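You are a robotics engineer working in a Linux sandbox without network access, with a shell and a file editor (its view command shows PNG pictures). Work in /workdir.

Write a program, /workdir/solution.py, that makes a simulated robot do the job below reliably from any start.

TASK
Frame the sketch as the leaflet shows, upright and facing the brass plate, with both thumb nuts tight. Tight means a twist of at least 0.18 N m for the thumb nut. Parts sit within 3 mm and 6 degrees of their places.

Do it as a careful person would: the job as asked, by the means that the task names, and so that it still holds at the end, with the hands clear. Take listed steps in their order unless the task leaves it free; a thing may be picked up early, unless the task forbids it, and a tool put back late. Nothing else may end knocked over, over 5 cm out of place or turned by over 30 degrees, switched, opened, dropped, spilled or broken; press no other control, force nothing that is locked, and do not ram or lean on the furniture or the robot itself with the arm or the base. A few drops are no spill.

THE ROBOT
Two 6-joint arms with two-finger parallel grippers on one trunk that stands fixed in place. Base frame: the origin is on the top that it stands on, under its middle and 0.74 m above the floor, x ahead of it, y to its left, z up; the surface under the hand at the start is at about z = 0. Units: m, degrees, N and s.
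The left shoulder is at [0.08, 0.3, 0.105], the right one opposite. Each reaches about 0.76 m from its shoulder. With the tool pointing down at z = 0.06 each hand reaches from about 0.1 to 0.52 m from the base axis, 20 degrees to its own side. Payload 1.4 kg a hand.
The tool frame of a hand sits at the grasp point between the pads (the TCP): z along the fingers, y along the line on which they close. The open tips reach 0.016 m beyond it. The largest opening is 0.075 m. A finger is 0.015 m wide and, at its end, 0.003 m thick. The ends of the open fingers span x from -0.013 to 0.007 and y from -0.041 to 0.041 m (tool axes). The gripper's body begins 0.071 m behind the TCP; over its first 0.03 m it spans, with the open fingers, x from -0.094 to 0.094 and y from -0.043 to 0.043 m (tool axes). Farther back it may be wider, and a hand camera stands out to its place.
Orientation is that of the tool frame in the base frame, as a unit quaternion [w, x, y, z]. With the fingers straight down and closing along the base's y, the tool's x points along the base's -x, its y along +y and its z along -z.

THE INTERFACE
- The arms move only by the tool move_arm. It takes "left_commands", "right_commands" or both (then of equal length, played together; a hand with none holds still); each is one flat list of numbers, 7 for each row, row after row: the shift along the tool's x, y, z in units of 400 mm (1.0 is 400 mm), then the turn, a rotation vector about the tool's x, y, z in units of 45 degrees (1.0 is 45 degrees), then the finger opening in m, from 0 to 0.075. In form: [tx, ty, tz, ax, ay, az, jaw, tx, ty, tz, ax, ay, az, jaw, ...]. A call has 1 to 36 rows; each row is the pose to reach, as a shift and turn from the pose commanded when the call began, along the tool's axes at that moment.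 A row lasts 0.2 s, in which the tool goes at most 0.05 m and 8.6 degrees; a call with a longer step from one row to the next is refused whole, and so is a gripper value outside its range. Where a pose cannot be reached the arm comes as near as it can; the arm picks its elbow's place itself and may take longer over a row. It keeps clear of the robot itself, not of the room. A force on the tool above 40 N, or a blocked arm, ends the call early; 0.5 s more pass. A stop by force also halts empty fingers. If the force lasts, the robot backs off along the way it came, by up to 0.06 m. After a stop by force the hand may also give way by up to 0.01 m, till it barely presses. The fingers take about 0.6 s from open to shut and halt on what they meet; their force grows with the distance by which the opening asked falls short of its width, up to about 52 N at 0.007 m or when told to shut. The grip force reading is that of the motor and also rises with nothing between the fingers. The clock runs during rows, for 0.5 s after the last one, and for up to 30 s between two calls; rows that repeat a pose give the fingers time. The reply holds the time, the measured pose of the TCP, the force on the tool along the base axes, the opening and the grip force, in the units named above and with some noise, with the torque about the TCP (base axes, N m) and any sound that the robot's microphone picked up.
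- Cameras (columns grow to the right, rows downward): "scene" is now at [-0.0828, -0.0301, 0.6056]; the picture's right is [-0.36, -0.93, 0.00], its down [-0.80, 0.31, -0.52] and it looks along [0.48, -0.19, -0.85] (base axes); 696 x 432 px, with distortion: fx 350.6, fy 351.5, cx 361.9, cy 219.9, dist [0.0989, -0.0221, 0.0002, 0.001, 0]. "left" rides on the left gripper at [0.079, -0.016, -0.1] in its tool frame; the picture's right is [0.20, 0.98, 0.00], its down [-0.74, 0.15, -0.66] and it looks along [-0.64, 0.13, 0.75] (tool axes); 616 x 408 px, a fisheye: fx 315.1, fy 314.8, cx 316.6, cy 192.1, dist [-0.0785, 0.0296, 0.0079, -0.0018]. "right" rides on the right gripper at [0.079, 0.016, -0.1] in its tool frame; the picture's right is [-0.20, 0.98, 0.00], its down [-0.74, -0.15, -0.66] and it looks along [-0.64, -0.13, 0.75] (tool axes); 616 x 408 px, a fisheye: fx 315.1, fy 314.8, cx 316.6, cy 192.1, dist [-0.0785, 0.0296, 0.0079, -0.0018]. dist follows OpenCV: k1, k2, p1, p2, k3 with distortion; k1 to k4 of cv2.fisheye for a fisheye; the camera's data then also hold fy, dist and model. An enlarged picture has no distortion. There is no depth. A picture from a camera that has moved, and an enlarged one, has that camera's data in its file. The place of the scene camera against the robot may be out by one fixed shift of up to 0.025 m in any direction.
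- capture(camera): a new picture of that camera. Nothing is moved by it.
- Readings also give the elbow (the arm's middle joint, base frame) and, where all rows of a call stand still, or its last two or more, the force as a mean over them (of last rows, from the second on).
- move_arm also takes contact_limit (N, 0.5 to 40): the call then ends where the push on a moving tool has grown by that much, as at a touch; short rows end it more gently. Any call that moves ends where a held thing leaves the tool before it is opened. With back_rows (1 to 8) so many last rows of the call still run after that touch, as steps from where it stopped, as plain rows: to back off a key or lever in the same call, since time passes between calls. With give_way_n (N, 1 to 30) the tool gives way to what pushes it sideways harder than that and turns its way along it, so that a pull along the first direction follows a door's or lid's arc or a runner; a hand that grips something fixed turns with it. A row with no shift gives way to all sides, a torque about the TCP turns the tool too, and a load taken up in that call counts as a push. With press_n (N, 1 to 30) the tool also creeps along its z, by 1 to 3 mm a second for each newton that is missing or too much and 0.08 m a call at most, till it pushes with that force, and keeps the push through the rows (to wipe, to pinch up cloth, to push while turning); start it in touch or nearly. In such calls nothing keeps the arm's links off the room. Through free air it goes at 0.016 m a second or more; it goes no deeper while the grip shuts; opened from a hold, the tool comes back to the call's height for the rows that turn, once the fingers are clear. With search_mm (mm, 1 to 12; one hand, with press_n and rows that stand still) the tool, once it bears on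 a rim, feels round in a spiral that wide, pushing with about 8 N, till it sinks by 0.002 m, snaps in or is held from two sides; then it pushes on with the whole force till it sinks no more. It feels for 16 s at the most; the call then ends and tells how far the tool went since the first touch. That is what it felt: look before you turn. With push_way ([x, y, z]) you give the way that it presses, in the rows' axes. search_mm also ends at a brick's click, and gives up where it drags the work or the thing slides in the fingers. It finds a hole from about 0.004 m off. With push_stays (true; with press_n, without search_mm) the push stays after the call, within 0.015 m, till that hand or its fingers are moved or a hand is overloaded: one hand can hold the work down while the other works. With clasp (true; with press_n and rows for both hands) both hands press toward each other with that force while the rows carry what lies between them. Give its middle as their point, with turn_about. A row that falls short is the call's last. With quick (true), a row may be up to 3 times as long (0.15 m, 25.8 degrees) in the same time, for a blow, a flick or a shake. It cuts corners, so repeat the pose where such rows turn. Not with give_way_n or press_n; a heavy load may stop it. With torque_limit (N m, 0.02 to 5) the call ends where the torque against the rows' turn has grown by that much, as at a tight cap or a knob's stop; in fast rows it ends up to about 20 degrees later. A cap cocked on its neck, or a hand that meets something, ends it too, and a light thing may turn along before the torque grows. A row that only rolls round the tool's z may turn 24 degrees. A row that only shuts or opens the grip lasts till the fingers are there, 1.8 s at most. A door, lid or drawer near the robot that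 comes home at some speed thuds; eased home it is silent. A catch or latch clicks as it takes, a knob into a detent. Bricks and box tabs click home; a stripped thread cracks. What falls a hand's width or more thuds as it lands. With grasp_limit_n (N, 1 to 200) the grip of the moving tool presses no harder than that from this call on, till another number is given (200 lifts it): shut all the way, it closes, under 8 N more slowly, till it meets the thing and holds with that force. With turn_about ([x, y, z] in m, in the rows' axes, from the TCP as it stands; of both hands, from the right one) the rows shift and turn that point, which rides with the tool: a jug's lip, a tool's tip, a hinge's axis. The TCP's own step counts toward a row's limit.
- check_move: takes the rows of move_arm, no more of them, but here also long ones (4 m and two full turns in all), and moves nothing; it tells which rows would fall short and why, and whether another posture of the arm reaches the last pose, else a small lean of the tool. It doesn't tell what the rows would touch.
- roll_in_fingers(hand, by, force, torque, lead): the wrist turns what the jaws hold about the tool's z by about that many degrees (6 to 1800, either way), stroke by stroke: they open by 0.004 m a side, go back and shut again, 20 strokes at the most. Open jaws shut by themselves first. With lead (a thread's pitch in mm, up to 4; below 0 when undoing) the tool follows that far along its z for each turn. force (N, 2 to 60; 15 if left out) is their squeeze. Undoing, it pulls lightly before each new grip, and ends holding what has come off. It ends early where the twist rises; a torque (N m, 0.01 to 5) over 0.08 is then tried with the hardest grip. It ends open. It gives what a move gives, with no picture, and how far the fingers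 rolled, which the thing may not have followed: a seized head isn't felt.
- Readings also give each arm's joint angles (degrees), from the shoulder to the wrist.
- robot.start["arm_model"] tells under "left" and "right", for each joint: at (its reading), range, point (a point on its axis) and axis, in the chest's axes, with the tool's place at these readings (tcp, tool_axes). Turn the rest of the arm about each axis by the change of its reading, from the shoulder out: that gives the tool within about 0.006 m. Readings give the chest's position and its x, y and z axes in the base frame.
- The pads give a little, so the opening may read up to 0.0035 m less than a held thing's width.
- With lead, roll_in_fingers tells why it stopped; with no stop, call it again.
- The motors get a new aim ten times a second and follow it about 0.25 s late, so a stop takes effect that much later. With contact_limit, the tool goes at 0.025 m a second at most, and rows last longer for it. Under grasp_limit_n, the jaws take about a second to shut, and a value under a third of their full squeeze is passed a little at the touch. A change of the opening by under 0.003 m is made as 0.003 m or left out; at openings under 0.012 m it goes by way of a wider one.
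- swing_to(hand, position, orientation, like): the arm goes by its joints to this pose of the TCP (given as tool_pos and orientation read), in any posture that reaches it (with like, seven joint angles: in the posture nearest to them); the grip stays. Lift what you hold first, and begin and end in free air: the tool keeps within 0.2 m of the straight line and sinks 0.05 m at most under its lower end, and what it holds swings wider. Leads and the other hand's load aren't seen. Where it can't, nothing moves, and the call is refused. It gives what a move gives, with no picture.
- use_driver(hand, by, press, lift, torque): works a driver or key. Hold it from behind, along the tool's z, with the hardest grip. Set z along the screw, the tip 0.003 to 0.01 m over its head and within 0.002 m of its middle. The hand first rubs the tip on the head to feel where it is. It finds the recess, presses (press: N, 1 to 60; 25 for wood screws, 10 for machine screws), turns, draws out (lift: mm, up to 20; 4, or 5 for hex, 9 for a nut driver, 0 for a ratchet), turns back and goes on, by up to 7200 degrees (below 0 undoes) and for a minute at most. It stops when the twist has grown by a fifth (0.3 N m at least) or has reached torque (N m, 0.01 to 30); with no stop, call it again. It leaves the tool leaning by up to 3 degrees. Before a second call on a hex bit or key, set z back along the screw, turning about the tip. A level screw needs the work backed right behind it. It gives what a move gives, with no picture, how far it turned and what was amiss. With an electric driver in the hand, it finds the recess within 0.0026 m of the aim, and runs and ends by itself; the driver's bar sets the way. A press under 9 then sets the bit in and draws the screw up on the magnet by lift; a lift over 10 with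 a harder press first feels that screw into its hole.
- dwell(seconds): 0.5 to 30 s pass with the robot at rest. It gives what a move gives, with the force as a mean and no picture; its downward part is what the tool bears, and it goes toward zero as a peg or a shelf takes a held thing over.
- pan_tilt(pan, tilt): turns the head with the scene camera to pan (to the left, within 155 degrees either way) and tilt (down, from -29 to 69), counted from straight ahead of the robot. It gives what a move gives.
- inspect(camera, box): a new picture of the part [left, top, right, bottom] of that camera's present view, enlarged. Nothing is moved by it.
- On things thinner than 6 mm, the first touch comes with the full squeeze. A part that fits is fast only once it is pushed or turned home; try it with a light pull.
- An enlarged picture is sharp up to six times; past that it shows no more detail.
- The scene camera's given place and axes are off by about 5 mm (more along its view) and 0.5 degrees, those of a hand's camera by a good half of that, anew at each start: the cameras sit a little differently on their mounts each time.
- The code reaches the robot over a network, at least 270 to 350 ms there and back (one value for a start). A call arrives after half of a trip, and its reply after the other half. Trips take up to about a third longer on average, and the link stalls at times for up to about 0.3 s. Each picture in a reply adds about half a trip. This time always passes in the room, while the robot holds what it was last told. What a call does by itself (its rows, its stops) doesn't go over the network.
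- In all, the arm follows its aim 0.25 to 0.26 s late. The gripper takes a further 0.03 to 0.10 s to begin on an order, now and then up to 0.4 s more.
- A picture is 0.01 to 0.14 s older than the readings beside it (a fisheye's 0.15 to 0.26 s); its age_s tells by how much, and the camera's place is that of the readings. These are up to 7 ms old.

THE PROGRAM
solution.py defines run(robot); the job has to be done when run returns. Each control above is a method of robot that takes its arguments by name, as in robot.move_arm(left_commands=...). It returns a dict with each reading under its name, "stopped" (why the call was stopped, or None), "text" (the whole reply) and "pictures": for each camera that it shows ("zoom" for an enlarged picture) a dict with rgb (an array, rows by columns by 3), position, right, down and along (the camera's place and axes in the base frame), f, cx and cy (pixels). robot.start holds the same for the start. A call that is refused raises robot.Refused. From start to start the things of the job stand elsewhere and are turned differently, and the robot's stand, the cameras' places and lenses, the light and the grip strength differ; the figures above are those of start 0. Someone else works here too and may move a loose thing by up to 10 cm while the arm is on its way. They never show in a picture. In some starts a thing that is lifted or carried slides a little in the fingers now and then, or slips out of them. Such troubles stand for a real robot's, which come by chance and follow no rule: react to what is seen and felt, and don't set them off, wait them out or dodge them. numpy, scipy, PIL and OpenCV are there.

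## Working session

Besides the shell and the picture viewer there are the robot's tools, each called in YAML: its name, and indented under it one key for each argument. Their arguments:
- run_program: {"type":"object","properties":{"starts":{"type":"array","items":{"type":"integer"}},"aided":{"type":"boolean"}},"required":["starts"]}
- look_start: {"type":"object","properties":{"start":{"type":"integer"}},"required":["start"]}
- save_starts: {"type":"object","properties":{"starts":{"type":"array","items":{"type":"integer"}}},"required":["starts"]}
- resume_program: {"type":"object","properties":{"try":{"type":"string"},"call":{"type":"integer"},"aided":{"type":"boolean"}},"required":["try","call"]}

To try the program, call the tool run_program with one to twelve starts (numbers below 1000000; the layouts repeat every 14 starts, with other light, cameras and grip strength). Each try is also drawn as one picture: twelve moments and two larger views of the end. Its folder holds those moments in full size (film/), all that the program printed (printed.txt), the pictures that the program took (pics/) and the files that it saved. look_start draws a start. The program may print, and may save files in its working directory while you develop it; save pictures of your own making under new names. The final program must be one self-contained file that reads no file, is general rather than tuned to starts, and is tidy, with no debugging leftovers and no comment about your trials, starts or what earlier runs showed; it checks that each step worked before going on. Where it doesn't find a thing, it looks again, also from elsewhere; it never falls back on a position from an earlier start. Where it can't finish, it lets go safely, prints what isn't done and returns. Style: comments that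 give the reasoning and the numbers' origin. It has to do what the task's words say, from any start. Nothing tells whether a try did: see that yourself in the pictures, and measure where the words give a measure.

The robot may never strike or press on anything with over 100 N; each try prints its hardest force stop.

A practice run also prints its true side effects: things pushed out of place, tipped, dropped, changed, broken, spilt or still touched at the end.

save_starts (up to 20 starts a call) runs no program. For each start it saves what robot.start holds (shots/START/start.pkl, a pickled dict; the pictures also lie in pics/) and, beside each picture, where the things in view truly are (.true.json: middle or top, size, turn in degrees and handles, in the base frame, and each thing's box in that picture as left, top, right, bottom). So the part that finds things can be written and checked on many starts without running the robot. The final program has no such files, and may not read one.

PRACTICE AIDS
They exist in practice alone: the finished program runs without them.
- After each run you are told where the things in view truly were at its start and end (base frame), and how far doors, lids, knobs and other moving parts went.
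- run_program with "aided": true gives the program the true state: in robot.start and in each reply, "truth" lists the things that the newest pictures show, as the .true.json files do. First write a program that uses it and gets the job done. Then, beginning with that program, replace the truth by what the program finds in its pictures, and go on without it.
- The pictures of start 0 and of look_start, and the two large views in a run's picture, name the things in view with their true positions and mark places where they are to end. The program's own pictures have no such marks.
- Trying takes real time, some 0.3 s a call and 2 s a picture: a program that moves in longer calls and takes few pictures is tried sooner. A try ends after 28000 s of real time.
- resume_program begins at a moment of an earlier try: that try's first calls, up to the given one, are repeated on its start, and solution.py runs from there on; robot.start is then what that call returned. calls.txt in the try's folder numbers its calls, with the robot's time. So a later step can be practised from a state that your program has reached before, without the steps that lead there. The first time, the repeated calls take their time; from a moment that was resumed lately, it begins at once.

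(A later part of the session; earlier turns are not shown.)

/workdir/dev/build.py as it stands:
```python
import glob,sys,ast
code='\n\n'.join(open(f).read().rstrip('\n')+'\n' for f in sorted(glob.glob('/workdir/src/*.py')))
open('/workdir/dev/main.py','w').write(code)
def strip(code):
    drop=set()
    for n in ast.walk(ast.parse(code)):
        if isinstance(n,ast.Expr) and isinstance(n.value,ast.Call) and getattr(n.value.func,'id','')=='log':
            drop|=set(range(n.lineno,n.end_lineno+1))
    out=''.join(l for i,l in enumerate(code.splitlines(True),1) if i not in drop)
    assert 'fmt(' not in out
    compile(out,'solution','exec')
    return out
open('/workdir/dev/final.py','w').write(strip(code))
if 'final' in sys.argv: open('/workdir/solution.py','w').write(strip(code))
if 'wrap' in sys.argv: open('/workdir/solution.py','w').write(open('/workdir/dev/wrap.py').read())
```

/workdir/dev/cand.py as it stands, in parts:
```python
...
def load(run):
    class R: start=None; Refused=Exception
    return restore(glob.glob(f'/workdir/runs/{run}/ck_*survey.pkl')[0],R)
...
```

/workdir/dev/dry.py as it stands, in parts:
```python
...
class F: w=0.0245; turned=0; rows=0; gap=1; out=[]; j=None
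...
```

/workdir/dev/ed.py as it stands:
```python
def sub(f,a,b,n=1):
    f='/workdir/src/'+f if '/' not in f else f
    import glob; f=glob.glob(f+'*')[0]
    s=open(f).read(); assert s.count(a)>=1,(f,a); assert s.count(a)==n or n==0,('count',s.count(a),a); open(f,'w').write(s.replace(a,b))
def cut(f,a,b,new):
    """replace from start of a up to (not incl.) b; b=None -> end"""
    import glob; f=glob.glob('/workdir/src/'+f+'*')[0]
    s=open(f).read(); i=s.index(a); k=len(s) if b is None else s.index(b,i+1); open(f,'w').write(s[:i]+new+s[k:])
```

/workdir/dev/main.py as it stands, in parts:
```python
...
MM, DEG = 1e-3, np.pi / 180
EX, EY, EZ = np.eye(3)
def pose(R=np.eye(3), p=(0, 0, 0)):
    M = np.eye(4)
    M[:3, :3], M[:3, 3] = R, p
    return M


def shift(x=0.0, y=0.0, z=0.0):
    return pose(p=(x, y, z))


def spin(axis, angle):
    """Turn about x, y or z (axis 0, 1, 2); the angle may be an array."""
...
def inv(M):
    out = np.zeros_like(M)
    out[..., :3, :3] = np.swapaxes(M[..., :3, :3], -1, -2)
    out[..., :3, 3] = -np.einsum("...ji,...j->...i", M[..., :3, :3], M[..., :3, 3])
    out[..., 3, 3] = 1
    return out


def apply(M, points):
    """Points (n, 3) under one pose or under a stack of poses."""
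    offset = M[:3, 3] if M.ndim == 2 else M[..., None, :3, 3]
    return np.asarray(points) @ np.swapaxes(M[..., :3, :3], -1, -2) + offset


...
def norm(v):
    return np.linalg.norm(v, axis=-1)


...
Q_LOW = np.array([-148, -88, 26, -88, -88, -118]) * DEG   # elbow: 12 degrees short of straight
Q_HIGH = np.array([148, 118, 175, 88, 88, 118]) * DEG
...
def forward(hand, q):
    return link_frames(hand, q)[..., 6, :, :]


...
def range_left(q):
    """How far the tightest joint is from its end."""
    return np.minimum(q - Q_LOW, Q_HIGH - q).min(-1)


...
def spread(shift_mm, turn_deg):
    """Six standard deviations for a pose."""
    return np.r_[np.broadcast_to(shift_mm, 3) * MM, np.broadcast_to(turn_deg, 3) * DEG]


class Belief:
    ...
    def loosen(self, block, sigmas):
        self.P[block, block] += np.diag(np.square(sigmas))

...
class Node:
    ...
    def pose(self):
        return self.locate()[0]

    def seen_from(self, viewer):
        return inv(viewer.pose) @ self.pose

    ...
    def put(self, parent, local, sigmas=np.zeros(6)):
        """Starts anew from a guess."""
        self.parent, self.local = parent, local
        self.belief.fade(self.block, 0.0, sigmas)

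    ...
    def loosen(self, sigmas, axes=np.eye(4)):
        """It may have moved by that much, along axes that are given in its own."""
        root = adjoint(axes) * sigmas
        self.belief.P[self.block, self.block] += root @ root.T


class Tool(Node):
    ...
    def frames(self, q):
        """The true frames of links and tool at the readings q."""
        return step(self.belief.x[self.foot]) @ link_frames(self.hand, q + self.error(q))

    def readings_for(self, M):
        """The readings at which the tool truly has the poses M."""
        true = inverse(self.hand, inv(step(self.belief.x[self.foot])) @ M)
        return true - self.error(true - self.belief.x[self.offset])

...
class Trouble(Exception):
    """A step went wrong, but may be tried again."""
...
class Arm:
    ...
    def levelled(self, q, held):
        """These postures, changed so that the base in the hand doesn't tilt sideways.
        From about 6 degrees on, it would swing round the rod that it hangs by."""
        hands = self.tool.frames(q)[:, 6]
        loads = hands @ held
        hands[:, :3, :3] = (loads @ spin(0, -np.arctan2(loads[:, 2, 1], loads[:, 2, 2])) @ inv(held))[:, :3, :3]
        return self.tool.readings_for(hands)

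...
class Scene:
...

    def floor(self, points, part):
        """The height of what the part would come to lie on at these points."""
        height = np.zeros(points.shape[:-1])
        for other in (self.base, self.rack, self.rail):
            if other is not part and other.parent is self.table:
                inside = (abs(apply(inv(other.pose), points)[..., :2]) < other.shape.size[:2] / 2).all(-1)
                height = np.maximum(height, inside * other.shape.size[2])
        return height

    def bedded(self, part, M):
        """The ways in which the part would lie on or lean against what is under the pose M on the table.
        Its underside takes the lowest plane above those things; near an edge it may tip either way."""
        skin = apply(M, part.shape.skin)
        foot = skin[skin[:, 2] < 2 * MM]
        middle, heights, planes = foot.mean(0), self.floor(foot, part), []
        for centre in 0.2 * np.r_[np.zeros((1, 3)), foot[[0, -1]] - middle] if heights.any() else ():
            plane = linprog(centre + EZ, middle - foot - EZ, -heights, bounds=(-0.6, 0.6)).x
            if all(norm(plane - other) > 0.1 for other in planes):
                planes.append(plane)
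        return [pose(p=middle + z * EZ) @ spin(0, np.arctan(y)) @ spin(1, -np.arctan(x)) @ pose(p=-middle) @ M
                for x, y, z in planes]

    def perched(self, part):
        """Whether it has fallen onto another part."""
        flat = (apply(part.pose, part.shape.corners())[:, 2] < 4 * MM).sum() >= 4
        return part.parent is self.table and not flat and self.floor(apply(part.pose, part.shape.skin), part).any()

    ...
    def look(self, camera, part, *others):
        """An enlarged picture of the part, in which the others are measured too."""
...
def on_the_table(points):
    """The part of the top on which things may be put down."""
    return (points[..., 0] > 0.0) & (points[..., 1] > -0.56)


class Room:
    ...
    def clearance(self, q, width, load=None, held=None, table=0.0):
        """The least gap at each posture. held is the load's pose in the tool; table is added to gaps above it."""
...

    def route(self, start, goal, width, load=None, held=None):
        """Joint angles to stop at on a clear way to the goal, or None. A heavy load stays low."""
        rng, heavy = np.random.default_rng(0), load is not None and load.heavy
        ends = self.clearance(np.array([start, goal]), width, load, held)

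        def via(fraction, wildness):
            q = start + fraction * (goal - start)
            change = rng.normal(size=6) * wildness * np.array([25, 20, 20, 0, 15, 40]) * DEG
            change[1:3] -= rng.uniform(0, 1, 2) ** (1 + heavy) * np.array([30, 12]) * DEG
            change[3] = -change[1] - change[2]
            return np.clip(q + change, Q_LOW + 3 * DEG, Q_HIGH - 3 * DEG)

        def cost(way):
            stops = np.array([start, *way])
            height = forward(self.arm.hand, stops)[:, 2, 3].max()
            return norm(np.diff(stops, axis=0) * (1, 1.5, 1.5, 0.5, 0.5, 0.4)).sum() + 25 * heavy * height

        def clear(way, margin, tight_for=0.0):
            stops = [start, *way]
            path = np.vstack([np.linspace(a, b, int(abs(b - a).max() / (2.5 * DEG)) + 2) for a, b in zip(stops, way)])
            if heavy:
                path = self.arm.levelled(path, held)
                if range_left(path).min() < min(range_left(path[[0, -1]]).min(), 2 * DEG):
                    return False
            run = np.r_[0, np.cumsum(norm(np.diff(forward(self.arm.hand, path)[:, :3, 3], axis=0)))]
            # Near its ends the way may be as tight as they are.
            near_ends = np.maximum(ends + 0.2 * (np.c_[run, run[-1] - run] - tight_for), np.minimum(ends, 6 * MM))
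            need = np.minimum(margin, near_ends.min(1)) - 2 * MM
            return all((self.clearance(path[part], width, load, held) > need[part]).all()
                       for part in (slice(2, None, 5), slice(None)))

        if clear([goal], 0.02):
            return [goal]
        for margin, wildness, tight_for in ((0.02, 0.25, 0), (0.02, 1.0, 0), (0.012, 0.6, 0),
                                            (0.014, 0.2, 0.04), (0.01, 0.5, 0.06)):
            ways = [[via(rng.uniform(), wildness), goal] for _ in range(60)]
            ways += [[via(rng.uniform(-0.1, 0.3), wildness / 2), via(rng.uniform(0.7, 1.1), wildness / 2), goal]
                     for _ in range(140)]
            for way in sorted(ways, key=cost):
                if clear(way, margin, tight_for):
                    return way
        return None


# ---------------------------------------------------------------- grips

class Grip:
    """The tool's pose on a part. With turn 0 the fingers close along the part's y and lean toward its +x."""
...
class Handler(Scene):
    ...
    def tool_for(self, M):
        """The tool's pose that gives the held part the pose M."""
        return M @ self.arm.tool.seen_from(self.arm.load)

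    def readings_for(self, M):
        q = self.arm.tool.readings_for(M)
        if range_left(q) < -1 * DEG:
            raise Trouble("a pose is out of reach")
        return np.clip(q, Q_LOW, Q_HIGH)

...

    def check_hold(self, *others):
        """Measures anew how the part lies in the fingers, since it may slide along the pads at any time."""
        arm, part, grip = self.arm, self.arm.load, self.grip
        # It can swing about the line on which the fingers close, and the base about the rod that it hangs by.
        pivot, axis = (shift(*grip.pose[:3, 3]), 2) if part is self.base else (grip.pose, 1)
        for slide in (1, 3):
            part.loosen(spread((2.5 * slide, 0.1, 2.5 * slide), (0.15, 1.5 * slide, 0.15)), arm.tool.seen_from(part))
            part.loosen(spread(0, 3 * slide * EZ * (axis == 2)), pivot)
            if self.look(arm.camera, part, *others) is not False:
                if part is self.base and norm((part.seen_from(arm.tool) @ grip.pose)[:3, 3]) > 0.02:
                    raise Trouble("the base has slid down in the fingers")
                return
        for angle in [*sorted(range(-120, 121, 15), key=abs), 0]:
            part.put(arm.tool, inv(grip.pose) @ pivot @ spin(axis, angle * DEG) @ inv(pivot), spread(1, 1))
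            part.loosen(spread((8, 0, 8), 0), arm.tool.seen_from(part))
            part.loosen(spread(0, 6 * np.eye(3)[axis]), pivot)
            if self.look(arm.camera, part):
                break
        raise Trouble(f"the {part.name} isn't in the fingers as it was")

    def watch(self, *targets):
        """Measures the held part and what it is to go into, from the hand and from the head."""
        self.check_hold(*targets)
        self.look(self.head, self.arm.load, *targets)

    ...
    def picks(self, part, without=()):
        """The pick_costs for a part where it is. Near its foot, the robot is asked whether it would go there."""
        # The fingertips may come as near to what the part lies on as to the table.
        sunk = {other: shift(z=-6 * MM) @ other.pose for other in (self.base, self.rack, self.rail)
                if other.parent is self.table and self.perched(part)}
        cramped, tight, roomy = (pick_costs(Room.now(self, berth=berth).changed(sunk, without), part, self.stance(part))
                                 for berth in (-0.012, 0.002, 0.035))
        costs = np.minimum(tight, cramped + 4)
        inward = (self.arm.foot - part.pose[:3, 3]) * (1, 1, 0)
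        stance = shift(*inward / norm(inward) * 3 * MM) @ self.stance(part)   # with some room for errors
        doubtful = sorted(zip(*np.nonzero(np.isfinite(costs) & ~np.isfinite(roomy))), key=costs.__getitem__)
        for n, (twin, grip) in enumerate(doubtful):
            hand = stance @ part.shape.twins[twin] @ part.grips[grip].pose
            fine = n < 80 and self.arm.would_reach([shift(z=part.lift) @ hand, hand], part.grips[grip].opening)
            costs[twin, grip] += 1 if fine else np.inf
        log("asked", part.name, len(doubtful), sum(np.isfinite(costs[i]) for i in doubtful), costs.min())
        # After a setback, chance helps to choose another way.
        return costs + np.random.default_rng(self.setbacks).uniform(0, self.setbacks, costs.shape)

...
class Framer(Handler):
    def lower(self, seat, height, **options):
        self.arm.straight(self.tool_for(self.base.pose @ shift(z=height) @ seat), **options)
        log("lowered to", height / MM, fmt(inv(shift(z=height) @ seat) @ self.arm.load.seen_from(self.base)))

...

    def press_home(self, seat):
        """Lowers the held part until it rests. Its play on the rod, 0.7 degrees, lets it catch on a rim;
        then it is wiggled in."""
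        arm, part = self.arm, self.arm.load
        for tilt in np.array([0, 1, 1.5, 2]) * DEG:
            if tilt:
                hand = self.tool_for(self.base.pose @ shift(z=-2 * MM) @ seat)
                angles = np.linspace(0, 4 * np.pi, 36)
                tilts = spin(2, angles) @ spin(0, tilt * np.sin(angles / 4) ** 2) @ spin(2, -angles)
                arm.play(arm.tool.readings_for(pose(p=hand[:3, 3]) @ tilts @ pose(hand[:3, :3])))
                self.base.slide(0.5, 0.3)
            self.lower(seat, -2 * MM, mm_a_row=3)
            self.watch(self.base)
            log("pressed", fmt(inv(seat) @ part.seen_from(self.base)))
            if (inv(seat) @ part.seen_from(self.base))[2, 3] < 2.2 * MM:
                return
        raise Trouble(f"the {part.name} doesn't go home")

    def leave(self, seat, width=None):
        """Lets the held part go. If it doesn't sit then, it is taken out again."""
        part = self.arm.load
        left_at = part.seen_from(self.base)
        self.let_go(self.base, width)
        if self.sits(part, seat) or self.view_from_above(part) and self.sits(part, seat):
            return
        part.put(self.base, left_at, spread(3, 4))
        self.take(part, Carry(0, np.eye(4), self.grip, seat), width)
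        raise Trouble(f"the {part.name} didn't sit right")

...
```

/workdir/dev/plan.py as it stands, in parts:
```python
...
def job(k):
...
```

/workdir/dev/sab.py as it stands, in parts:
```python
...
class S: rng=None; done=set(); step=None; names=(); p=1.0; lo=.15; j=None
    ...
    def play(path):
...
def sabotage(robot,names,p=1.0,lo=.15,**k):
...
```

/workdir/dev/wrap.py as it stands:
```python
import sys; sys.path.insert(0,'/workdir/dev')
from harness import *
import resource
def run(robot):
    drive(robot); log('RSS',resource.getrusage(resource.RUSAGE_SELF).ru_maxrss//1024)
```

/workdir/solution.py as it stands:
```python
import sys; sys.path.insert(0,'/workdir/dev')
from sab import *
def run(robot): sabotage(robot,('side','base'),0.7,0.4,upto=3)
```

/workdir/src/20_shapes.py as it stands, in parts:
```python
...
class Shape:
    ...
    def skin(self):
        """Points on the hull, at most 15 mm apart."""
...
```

View /tmp/a.png

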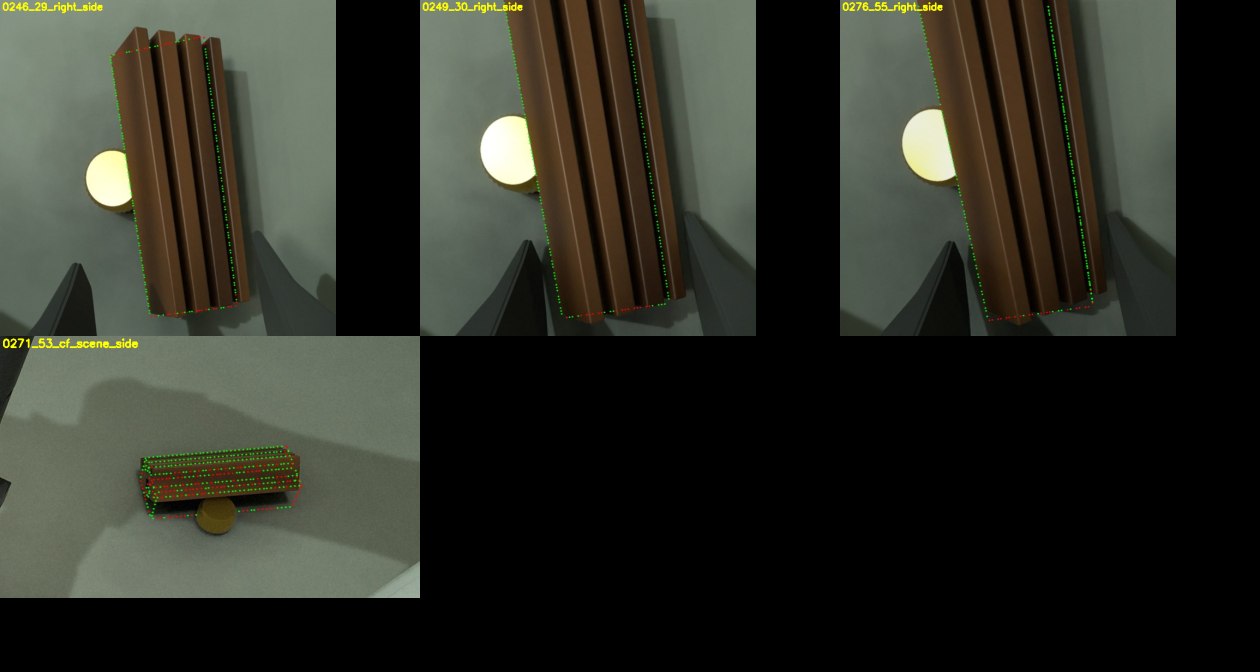

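```bash
cd /workdir; sed -n '/^def inverse/,/^def joint_axes/p' src/10*; cat > /tmp/e.py <<'EOF'
import sys; sys.path.insert(0,'/workdir/dev')
from ed import *
sub('60','''        for other in (self.base, self.rack, self.rail):
            if other is not part and other.parent is self.table:
                inside = (abs(apply(inv(other.pose), points)[..., :2]) < other.shape.size[:2] / 2).all(-1)
                height = np.maximum(height, inside * other.shape.size[2])
        return height
''','''        for other in self.supports(part):
            inside = (abs(apply(inv(other.pose), points)[..., :2]) < other.shape.size[:2] / 2).all(-1)
            height = np.maximum(height, inside * other.shape.size[2])
        return height
''')
sub('60','''    def floor(self, points, part):''','''    def supports(self, part):
        """The low things that the part could fall onto."""
        return [other for other in (self.base, self.rack, self.rail, *self.nuts)
                if other is not part and other.parent is self.table and other.pose[2, 2] > 0.9]

    def floor(self, points, part):''')
sub('60','bounds=(-0.6, 0.6)','bounds=(-0.8, 0.8)')
sub('80','''        sunk = {other: shift(z=-6 * MM) @ other.pose for other in (self.base, self.rack, self.rail)
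                if other.parent is self.table and self.perched(part)}
''','''        sunk = {other: shift(z=-6 * MM) @ other.pose for other in self.supports(part) if self.perched(part)}
''')
cut('80','    def check_hold(self, *others):','    def watch(','''    def check_hold(self, *others):
        """Measures anew how the part lies in the fingers, since it may slide along the pads at any time."""
        arm, part, grip = self.arm, self.arm.load, self.grip
        for slide in (1, 3):
            part.loosen(spread((2.5 * slide, 0.1, 2.5 * slide), (0.15, 1.5 * slide, 0.15)), arm.tool.seen_from(part))
            # It can swing about the line on which the fingers close, and the base about the rod that it hangs by.
            part.loosen(spread(0, 3 * slide * (EZ if part is self.base else 0)), shift(*grip.pose[:3, 3]))
            if self.look(arm.camera, part, *others) is not False:
                if part is self.base and norm((part.seen_from(arm.tool) @ grip.pose)[:3, 3]) > 0.02:
                    raise Trouble("the base has slid down in the fingers")
                return
        for angle in [*sorted(range(-120, 121, 15), key=abs), 0] if part is not self.base else ():
            part.put(arm.tool, spin(1, angle * DEG) @ inv(grip.pose), spread(1, 1))
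            part.loosen(spread((8, 0, 8), (0, 6, 0)), arm.tool.seen_from(part))
            if self.look(arm.camera, part):
                break
        raise Trouble(f"the {part.name} isn't in the fingers as it was")

''')
cut('90','    def press_home(self, seat):','    def leave(','''    def press_home(self, seat):
        """Lowers the held part until it rests. Its play on the rod, 0.7 degrees, lets it catch on a rim;
        then it is wiggled in, pressed lightly enough to slide."""
        arm, part, height = self.arm, self.arm.load, 0
        for tilt in np.array([0, 1, 1.5, 2, 2.5]) * DEG:
            if tilt:
                hand = self.tool_for(self.base.pose @ shift(z=height - 1.5 * MM) @ seat)
                angles = np.linspace(0, 4 * np.pi, 36)
                tilts = spin(2, angles) @ spin(0, tilt * np.sin(angles / 4) ** 2) @ spin(2, -angles)
                arm.play(arm.tool.readings_for(pose(p=hand[:3, 3]) @ tilts @ pose(hand[:3, :3])))
                self.base.slide(0.5, 0.3)
            self.lower(seat, -2 * MM, mm_a_row=3)
            self.watch(self.base)
            log("pressed", fmt(inv(seat) @ part.seen_from(self.base)))
            height = (inv(seat) @ part.seen_from(self.base))[2, 3]
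            if height < 2.2 * MM:
                return
        raise Trouble(f"the {part.name} doesn't go home")

''')
cut('70','    def route(self','\n\n# ---------------------------------------------------------------- grips','''    def route(self, start, goal, width, load=None, held=None):
        """Joint angles to stop at on a clear way to the goal, or None.
        A load stays over the bare table where it can, and a heavy one stays low."""
        rng, tool, heavy = np.random.default_rng(0), self.arm.tool, load is not None and load.heavy
        ends = self.clearance(np.array([start, goal]), width, load, held)

        def via(fraction, wildness):
            q = start + fraction * (goal - start)
            if load is not None and rng.uniform() < 0.3:   # drawn in toward the arm's foot
                hand = tool.frames(q)[6]
                q = tool.readings_for(shift(*rng.uniform(0, 0.5) * (self.foot - hand[:3, 3])[:2]) @ hand)
                wildness /= 4
            change = rng.normal(size=6) * wildness * np.array([25, 20, 20, 0, 15, 40]) * DEG
            change[1:3] -= rng.uniform(0, 1, 2) ** (1 + heavy) * np.array([30, 12]) * DEG
            change[3] = -change[1] - change[2]
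            return np.clip(q + change, Q_LOW + 3 * DEG, Q_HIGH - 3 * DEG)

        def cost(way):
            stops = np.array([start, *way])
            length = norm(np.diff(stops, axis=0) * (1, 1.5, 1.5, 0.5, 0.5, 0.4)).sum()
            if load is None:
                return length
            hands = tool.frames(np.vstack([np.linspace(a, b, 12) for a, b in zip(stops, way)]))[:, 6]
            corners = apply(hands @ held, load.shape.corners())
            over_things = ((self.scene.floor(corners, load) > 0) | ~on_the_table(corners)).any(1)
            run = norm(np.diff(corners.mean(1), axis=0))
            return length + 12 * run @ over_things[1:] + (25 if heavy else 5) * hands[:, 2, 3].max()

        def clear(way, margin, tight_for):
            stops = [start, *way]
            path = np.vstack([np.linspace(a, b, int(abs(b - a).max() / (2.5 * DEG)) + 2) for a, b in zip(stops, way)])
            if heavy:
                path = self.arm.levelled(path, held)
                if range_left(path).min() < min(range_left(path[[0, -1]]).min(), 2 * DEG):
                    return False
            run = np.r_[0, np.cumsum(norm(np.diff(forward(self.arm.hand, path)[:, :3, 3], axis=0)))]
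            # Near its ends the way may be as tight as they are.
            near_ends = np.maximum(ends + 0.2 * (np.c_[run, run[-1] - run] - tight_for), np.minimum(ends, 6 * MM))
            need = np.minimum(margin, near_ends.min(1)) - 2 * MM
            return all((self.clearance(path[part], width, load, held) > need[part]).all()
                       for part in (slice(2, None, 5), slice(None)))

        for margin, wildness, tight_for in ((0.02, 0.25, 0), (0.02, 1.0, 0), (0.012, 0.6, 0),
                                            (0.014, 0.2, 0.04), (0.01, 0.5, 0.06)):
            ways = [[via(rng.uniform(), wildness), goal] for _ in range(80)]
            ways += [[via(rng.uniform(-0.1, 0.3), wildness / 2), via(rng.uniform(0.7, 1.1), wildness / 2), goal]
                     for _ in range(140)]
            for way in sorted([[goal], *ways], key=lambda way: cost(way) + 0.1 * len(way)):
                if clear(way, margin, tight_for):
                    return way
        return None
''')
sub('70','''                wildness /= 4
            change = rng.normal(size=6) * wildness * np.array([25, 20, 20, 0, 15, 40]) * DEG
            change[1:3] -= rng.uniform(0, 1, 2) ** (1 + heavy) * np.array([30, 12]) * DEG
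''','''                wildness /= 4
            change = rng.normal(size=6) * wildness * np.array([25, 20, 20, 0, 15, 40]) * DEG
            change[1:3] -= rng.uniform(0, 1, 2) ** (1 + (load is not None)) * np.array([30, 12]) * DEG
''')
EOF
python /tmp/e.py; python dev/build.py; cat dev/plan.py | head -30; cat dev/dryall
```

```text
def inverse(hand, M):
    """Joint angles (elbow up) for tool poses; out of reach gives a straight elbow, which is out of range."""
    wrist = M[..., :3, 3] - M[..., :3, :3] @ TCP - FOOT[hand]
    turn = heading(wrist)
    R = spin(2, -turn) @ M
    pitch = np.arctan2(R[..., 0, 2], R[..., 2, 2]) % (2 * np.pi)
    yaw = np.arcsin(np.clip(-R[..., 1, 2], -1, 1))
    roll = np.arctan2(R[..., 1, 0], R[..., 1, 1])
    out = norm(wrist[..., :2]) - 0.02 - 0.074 * np.sin(pitch)
    up = wrist[..., 2] - 0.074 * np.cos(pitch)
    a, b = 0.264, np.hypot(0.245, 0.06)
    bend = np.arccos(np.clip((out ** 2 + up ** 2 - a * a - b * b) / (2 * a * b), -1, 1))
    shoulder = np.arctan2(out, up) - np.arctan2(b * np.sin(bend), a + b * np.cos(bend))
    elbow = bend + np.arctan2(0.06, 0.245)
    return np.stack([turn, shoulder, elbow, pitch - shoulder - elbow, yaw, roll], -1)


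def range_left(q):
    """How far the tightest joint is from its end."""
    return np.minimum(q - Q_LOW, Q_HIGH - q).min(-1)


def joint_axes(frames):
from cand import *
FIX={2:(201,-331,18),3:(429,-372,50),6:(219,-386,120),10:(129,-394,55),11:(171,-445,64)}
TB={2:(167,-143),3:(219,-157),6:(202,-179),10:(159,-2),11:(384,-453)}
def job(k):
    j=load(RUNS[k])
    if k in FIX:
        d=j.base.pose[:2,3]-np.array(TB[k])*MM; x,y,a=FIX[k]
        j.sides[1].put(j.table,on_table(x*MM+d[0],y*MM+d[1],a*DEG),spread(1,1))
    j.set_bounds(); return j
def polar(j,M):
    v=M[:2,3]-j.arm.foot[:2]; az=heading(v); return 'r%.0f az%.0f turn%.0f'%(norm(v)/MM,az/DEG,((heading(M[:3,0])-az)/DEG)%360)
if __name__=='__main__':
  for k in map(int,sys.argv[1:]):
    j=job(k); t=time.time(); L=[]; main.log=lambda *a:L.append(a)
    site,moved=plan_site(j)
    print(k,'base',polar(j,j.base.pose),'->',site is not None and polar(j,site),[p.name for p in moved],L and L[-1][1:4],'pick %.1f'%pick_costs(Room.now(j),j.base,j.base.pose).min(),'%.0fs'%(time.time()-t),flush=True)
#!/bin/bash
cd /workdir; export OMP_NUM_THREADS=1 OPENBLAS_NUM_THREADS=1; (python dev/dry.py 0 1 2 3 4 5 6 > /tmp/o1 2>&1 & python dev/dry.py 7 8 9 10 11 12 13 >/tmp/o2 2>&1; wait); cat /tmp/o1 /tmp/o2
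```

```bash
cd /workdir; timeout 570 dev/dryall | sed -E 's/down r[0-9]+ az-?[0-9]+ turn[0-9]+ up1/dn/g; s/ c[0-9.]+ l-?[0-9]+//g' | cut -c1-250
```

```text
0 [side, dn, base, dn] [side] [side, dn, side] [sketch] [mount] [pane] [rail] [nut v31] [stroke 130] [nut v0] [stroke 150] rows 4118 30s
1 [] [side] [side, dn, side] [sketch] [mount] [pane] [rail] [nut v10] [stroke 170] [nut v2] [stroke 170] rows 3630 23s
2 [nut, dn, base, dn] [side, dn, side] [side, dn, side v11] [sketch] [mount] [pane] [rail, dn, rail] [nut] [stroke 150] [nut v0] [stroke 170] rows 4362 36s
3 [base, dn] [side] [side, dn, side] [sketch] [mount] [pane] [rail] [nut] [stroke 150] [nut v0] [stroke 170] rows 3907 28s
4 [base, dn] [side, dn, side] [side, dn, side] [sketch] [mount] [pane] [rail] [nut v19] [stroke 150] [nut v0] [stroke 170] rows 4162 31s
5 [rail, dn, base, dn] [side, dn, side] [side, dn, side v27] [sketch] [mount] [pane] [rail] [nut] [stroke 140] [nut, dn, nut v12] [stroke 170] rows 4396 36s
6 [rail, dn, base, dn] [side] [side] [sketch] [mount] [pane] [rail] [nut v0] [stroke 130] [nut v0] [stroke 150] rows 4102 24s
7 [base, dn] [side] [side] [sketch] [mount] [pane] [rail] [nut v0] [stroke 150] [nut v0] [stroke 170] rows 3779 29s
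8 [base, dn] [side] [side, dn, side v28] [sketch] [mount] [pane] [rail] [nut] [stroke 170] [nut v0] [stroke 170] rows 3822 26s
9 [side, dn, base, dn] [side, dn, side] [side] [sketch] [mount] [pane] [rail] [nut] [stroke 130] [nut v4] [stroke 165] rows 4221 41s
10 [] [side] [side, dn, side] [sketch] [mount] [pane] [rail] [nut v16] [stroke 135] [nut v0] [stroke 170] rows 3876 24s
11 [rail, dn, base, dn] [side, dn, side] [side] [sketch] [mount] [pane] [rail] [nut] [stroke 170] [nut v15] [stroke 170] rows 4041 37s
12 [side, dn, base, dn] [side] [side, dn, side] [sketch] [mount] [pane] [rail] [nut v8] [stroke 170] [nut v0] [stroke 160] rows 4006 18s
13 [base, dn] [side] [side, dn, side] [sketch] [mount] [pane] [rail] [nut v23] [stroke 160] [nut v0] [stroke 170] rows 3767 18s
```

```bash
cd /workdir; cat > dev/over.py <<'EOF'
import dry; from dry import *
_p=Arm.play; A={}
def play(s,path,**o):
    if s.load is not None and len(path)>1:
        j=F.j; M=s.tool.frames(np.array(path))[:,6]@s.load.seen_from(s.tool); m=apply(M,[s.load.shape.middle])[:,0]; d=norm(np.diff(m[:,:2],axis=0))
        ov=lambda p,e:(abs(apply(inv(p.pose),m)[1:,:2])<p.shape.size[:2]/2+e).all(1)
        k='sheet' if s.load in j.sheets else s.load.name
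        A[k]=A.get(k,0)+np.array([d.sum(),d@ov(j.rack,.015),d@ov(j.base,.015)*(s.load is not j.base),d@(m[1:,0]<.03),d@m[1:,2]])
    _p(s,path,**o)
Arm.play=play
import io,contextlib
for k in map(int,sys.argv[1:]):
    with contextlib.redirect_stdout(io.StringIO()): run(job(k),k)
for k,v in A.items(): print(k,'total %.2f rack %.2f base %.2f edge %.2f  mean z %.3f'%(*v[:4],v[4]/v[0]))
EOF
export OMP_NUM_THREADS=1 OPENBLAS_NUM_THREADS=1; python dev/over.py 0 2 4 6 8 10 12 > /tmp/o1 2>&1 &
sleep 5; cp dev/main.py /tmp/main_new.py; cat dev/src_bak_ctx3/*.py > dev/main.py; python dev/over.py 0 2 4 6 8 10 12 >/tmp/o2 2>&1 & sleep 8; python dev/build.py; wait; echo new; cat /tmp/o1; echo old; cat /tmp/o2
```

```text
new
side total 8.46 rack 0.11 base 1.67 edge 0.05  mean z 0.169
base total 0.79 rack 0.00 base 0.00 edge 0.00  mean z 0.060
sheet total 6.52 rack 2.04 base 2.01 edge 0.00  mean z 0.173
top rail total 2.59 rack 0.31 base 0.72 edge 0.00  mean z 0.149
thumb nut total 4.67 rack 0.16 base 1.23 edge 0.00  mean z 0.142
old
side total 8.49 rack 0.88 base 1.49 edge 0.05  mean z 0.165
base total 0.83 rack 0.00 base 0.00 edge 0.00  mean z 0.061
sheet total 6.01 rack 1.86 base 1.99 edge 0.00  mean z 0.184
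top rail total 2.38 rack 0.07 base 1.03 edge 0.00  mean z 0.150
thumb nut total 4.52 rack 0.95 base 1.07 edge 0.00  mean z 0.138
```

```bash
cd /workdir; cat > /tmp/e.py <<'EOF'
import sys; sys.path.insert(0,'/workdir/dev')
from ed import *
sub('70','''            corners = apply(hands @ held, load.shape.corners())
            over_things = ((self.scene.floor(corners, load) > 0) | ~on_the_table(corners)).any(1)
            run = norm(np.diff(corners.mean(1), axis=0))
''','''            skin = apply(hands @ held, load.shape.skin[::5])
            over_things = ((self.scene.floor(skin, load) > 0) | ~on_the_table(skin)).any(1)
            run = norm(np.diff(skin.mean(1), axis=0))
''')
EOF
python /tmp/e.py; python dev/build.py; cat > solution.py <<'EOF'
import sys; sys.path.insert(0,'/workdir/dev')
from sab import *
def run(robot): sabotage(robot,('top rail','thumb nut'),0.8,0.4)
EOF
```

```text
(no output)
```

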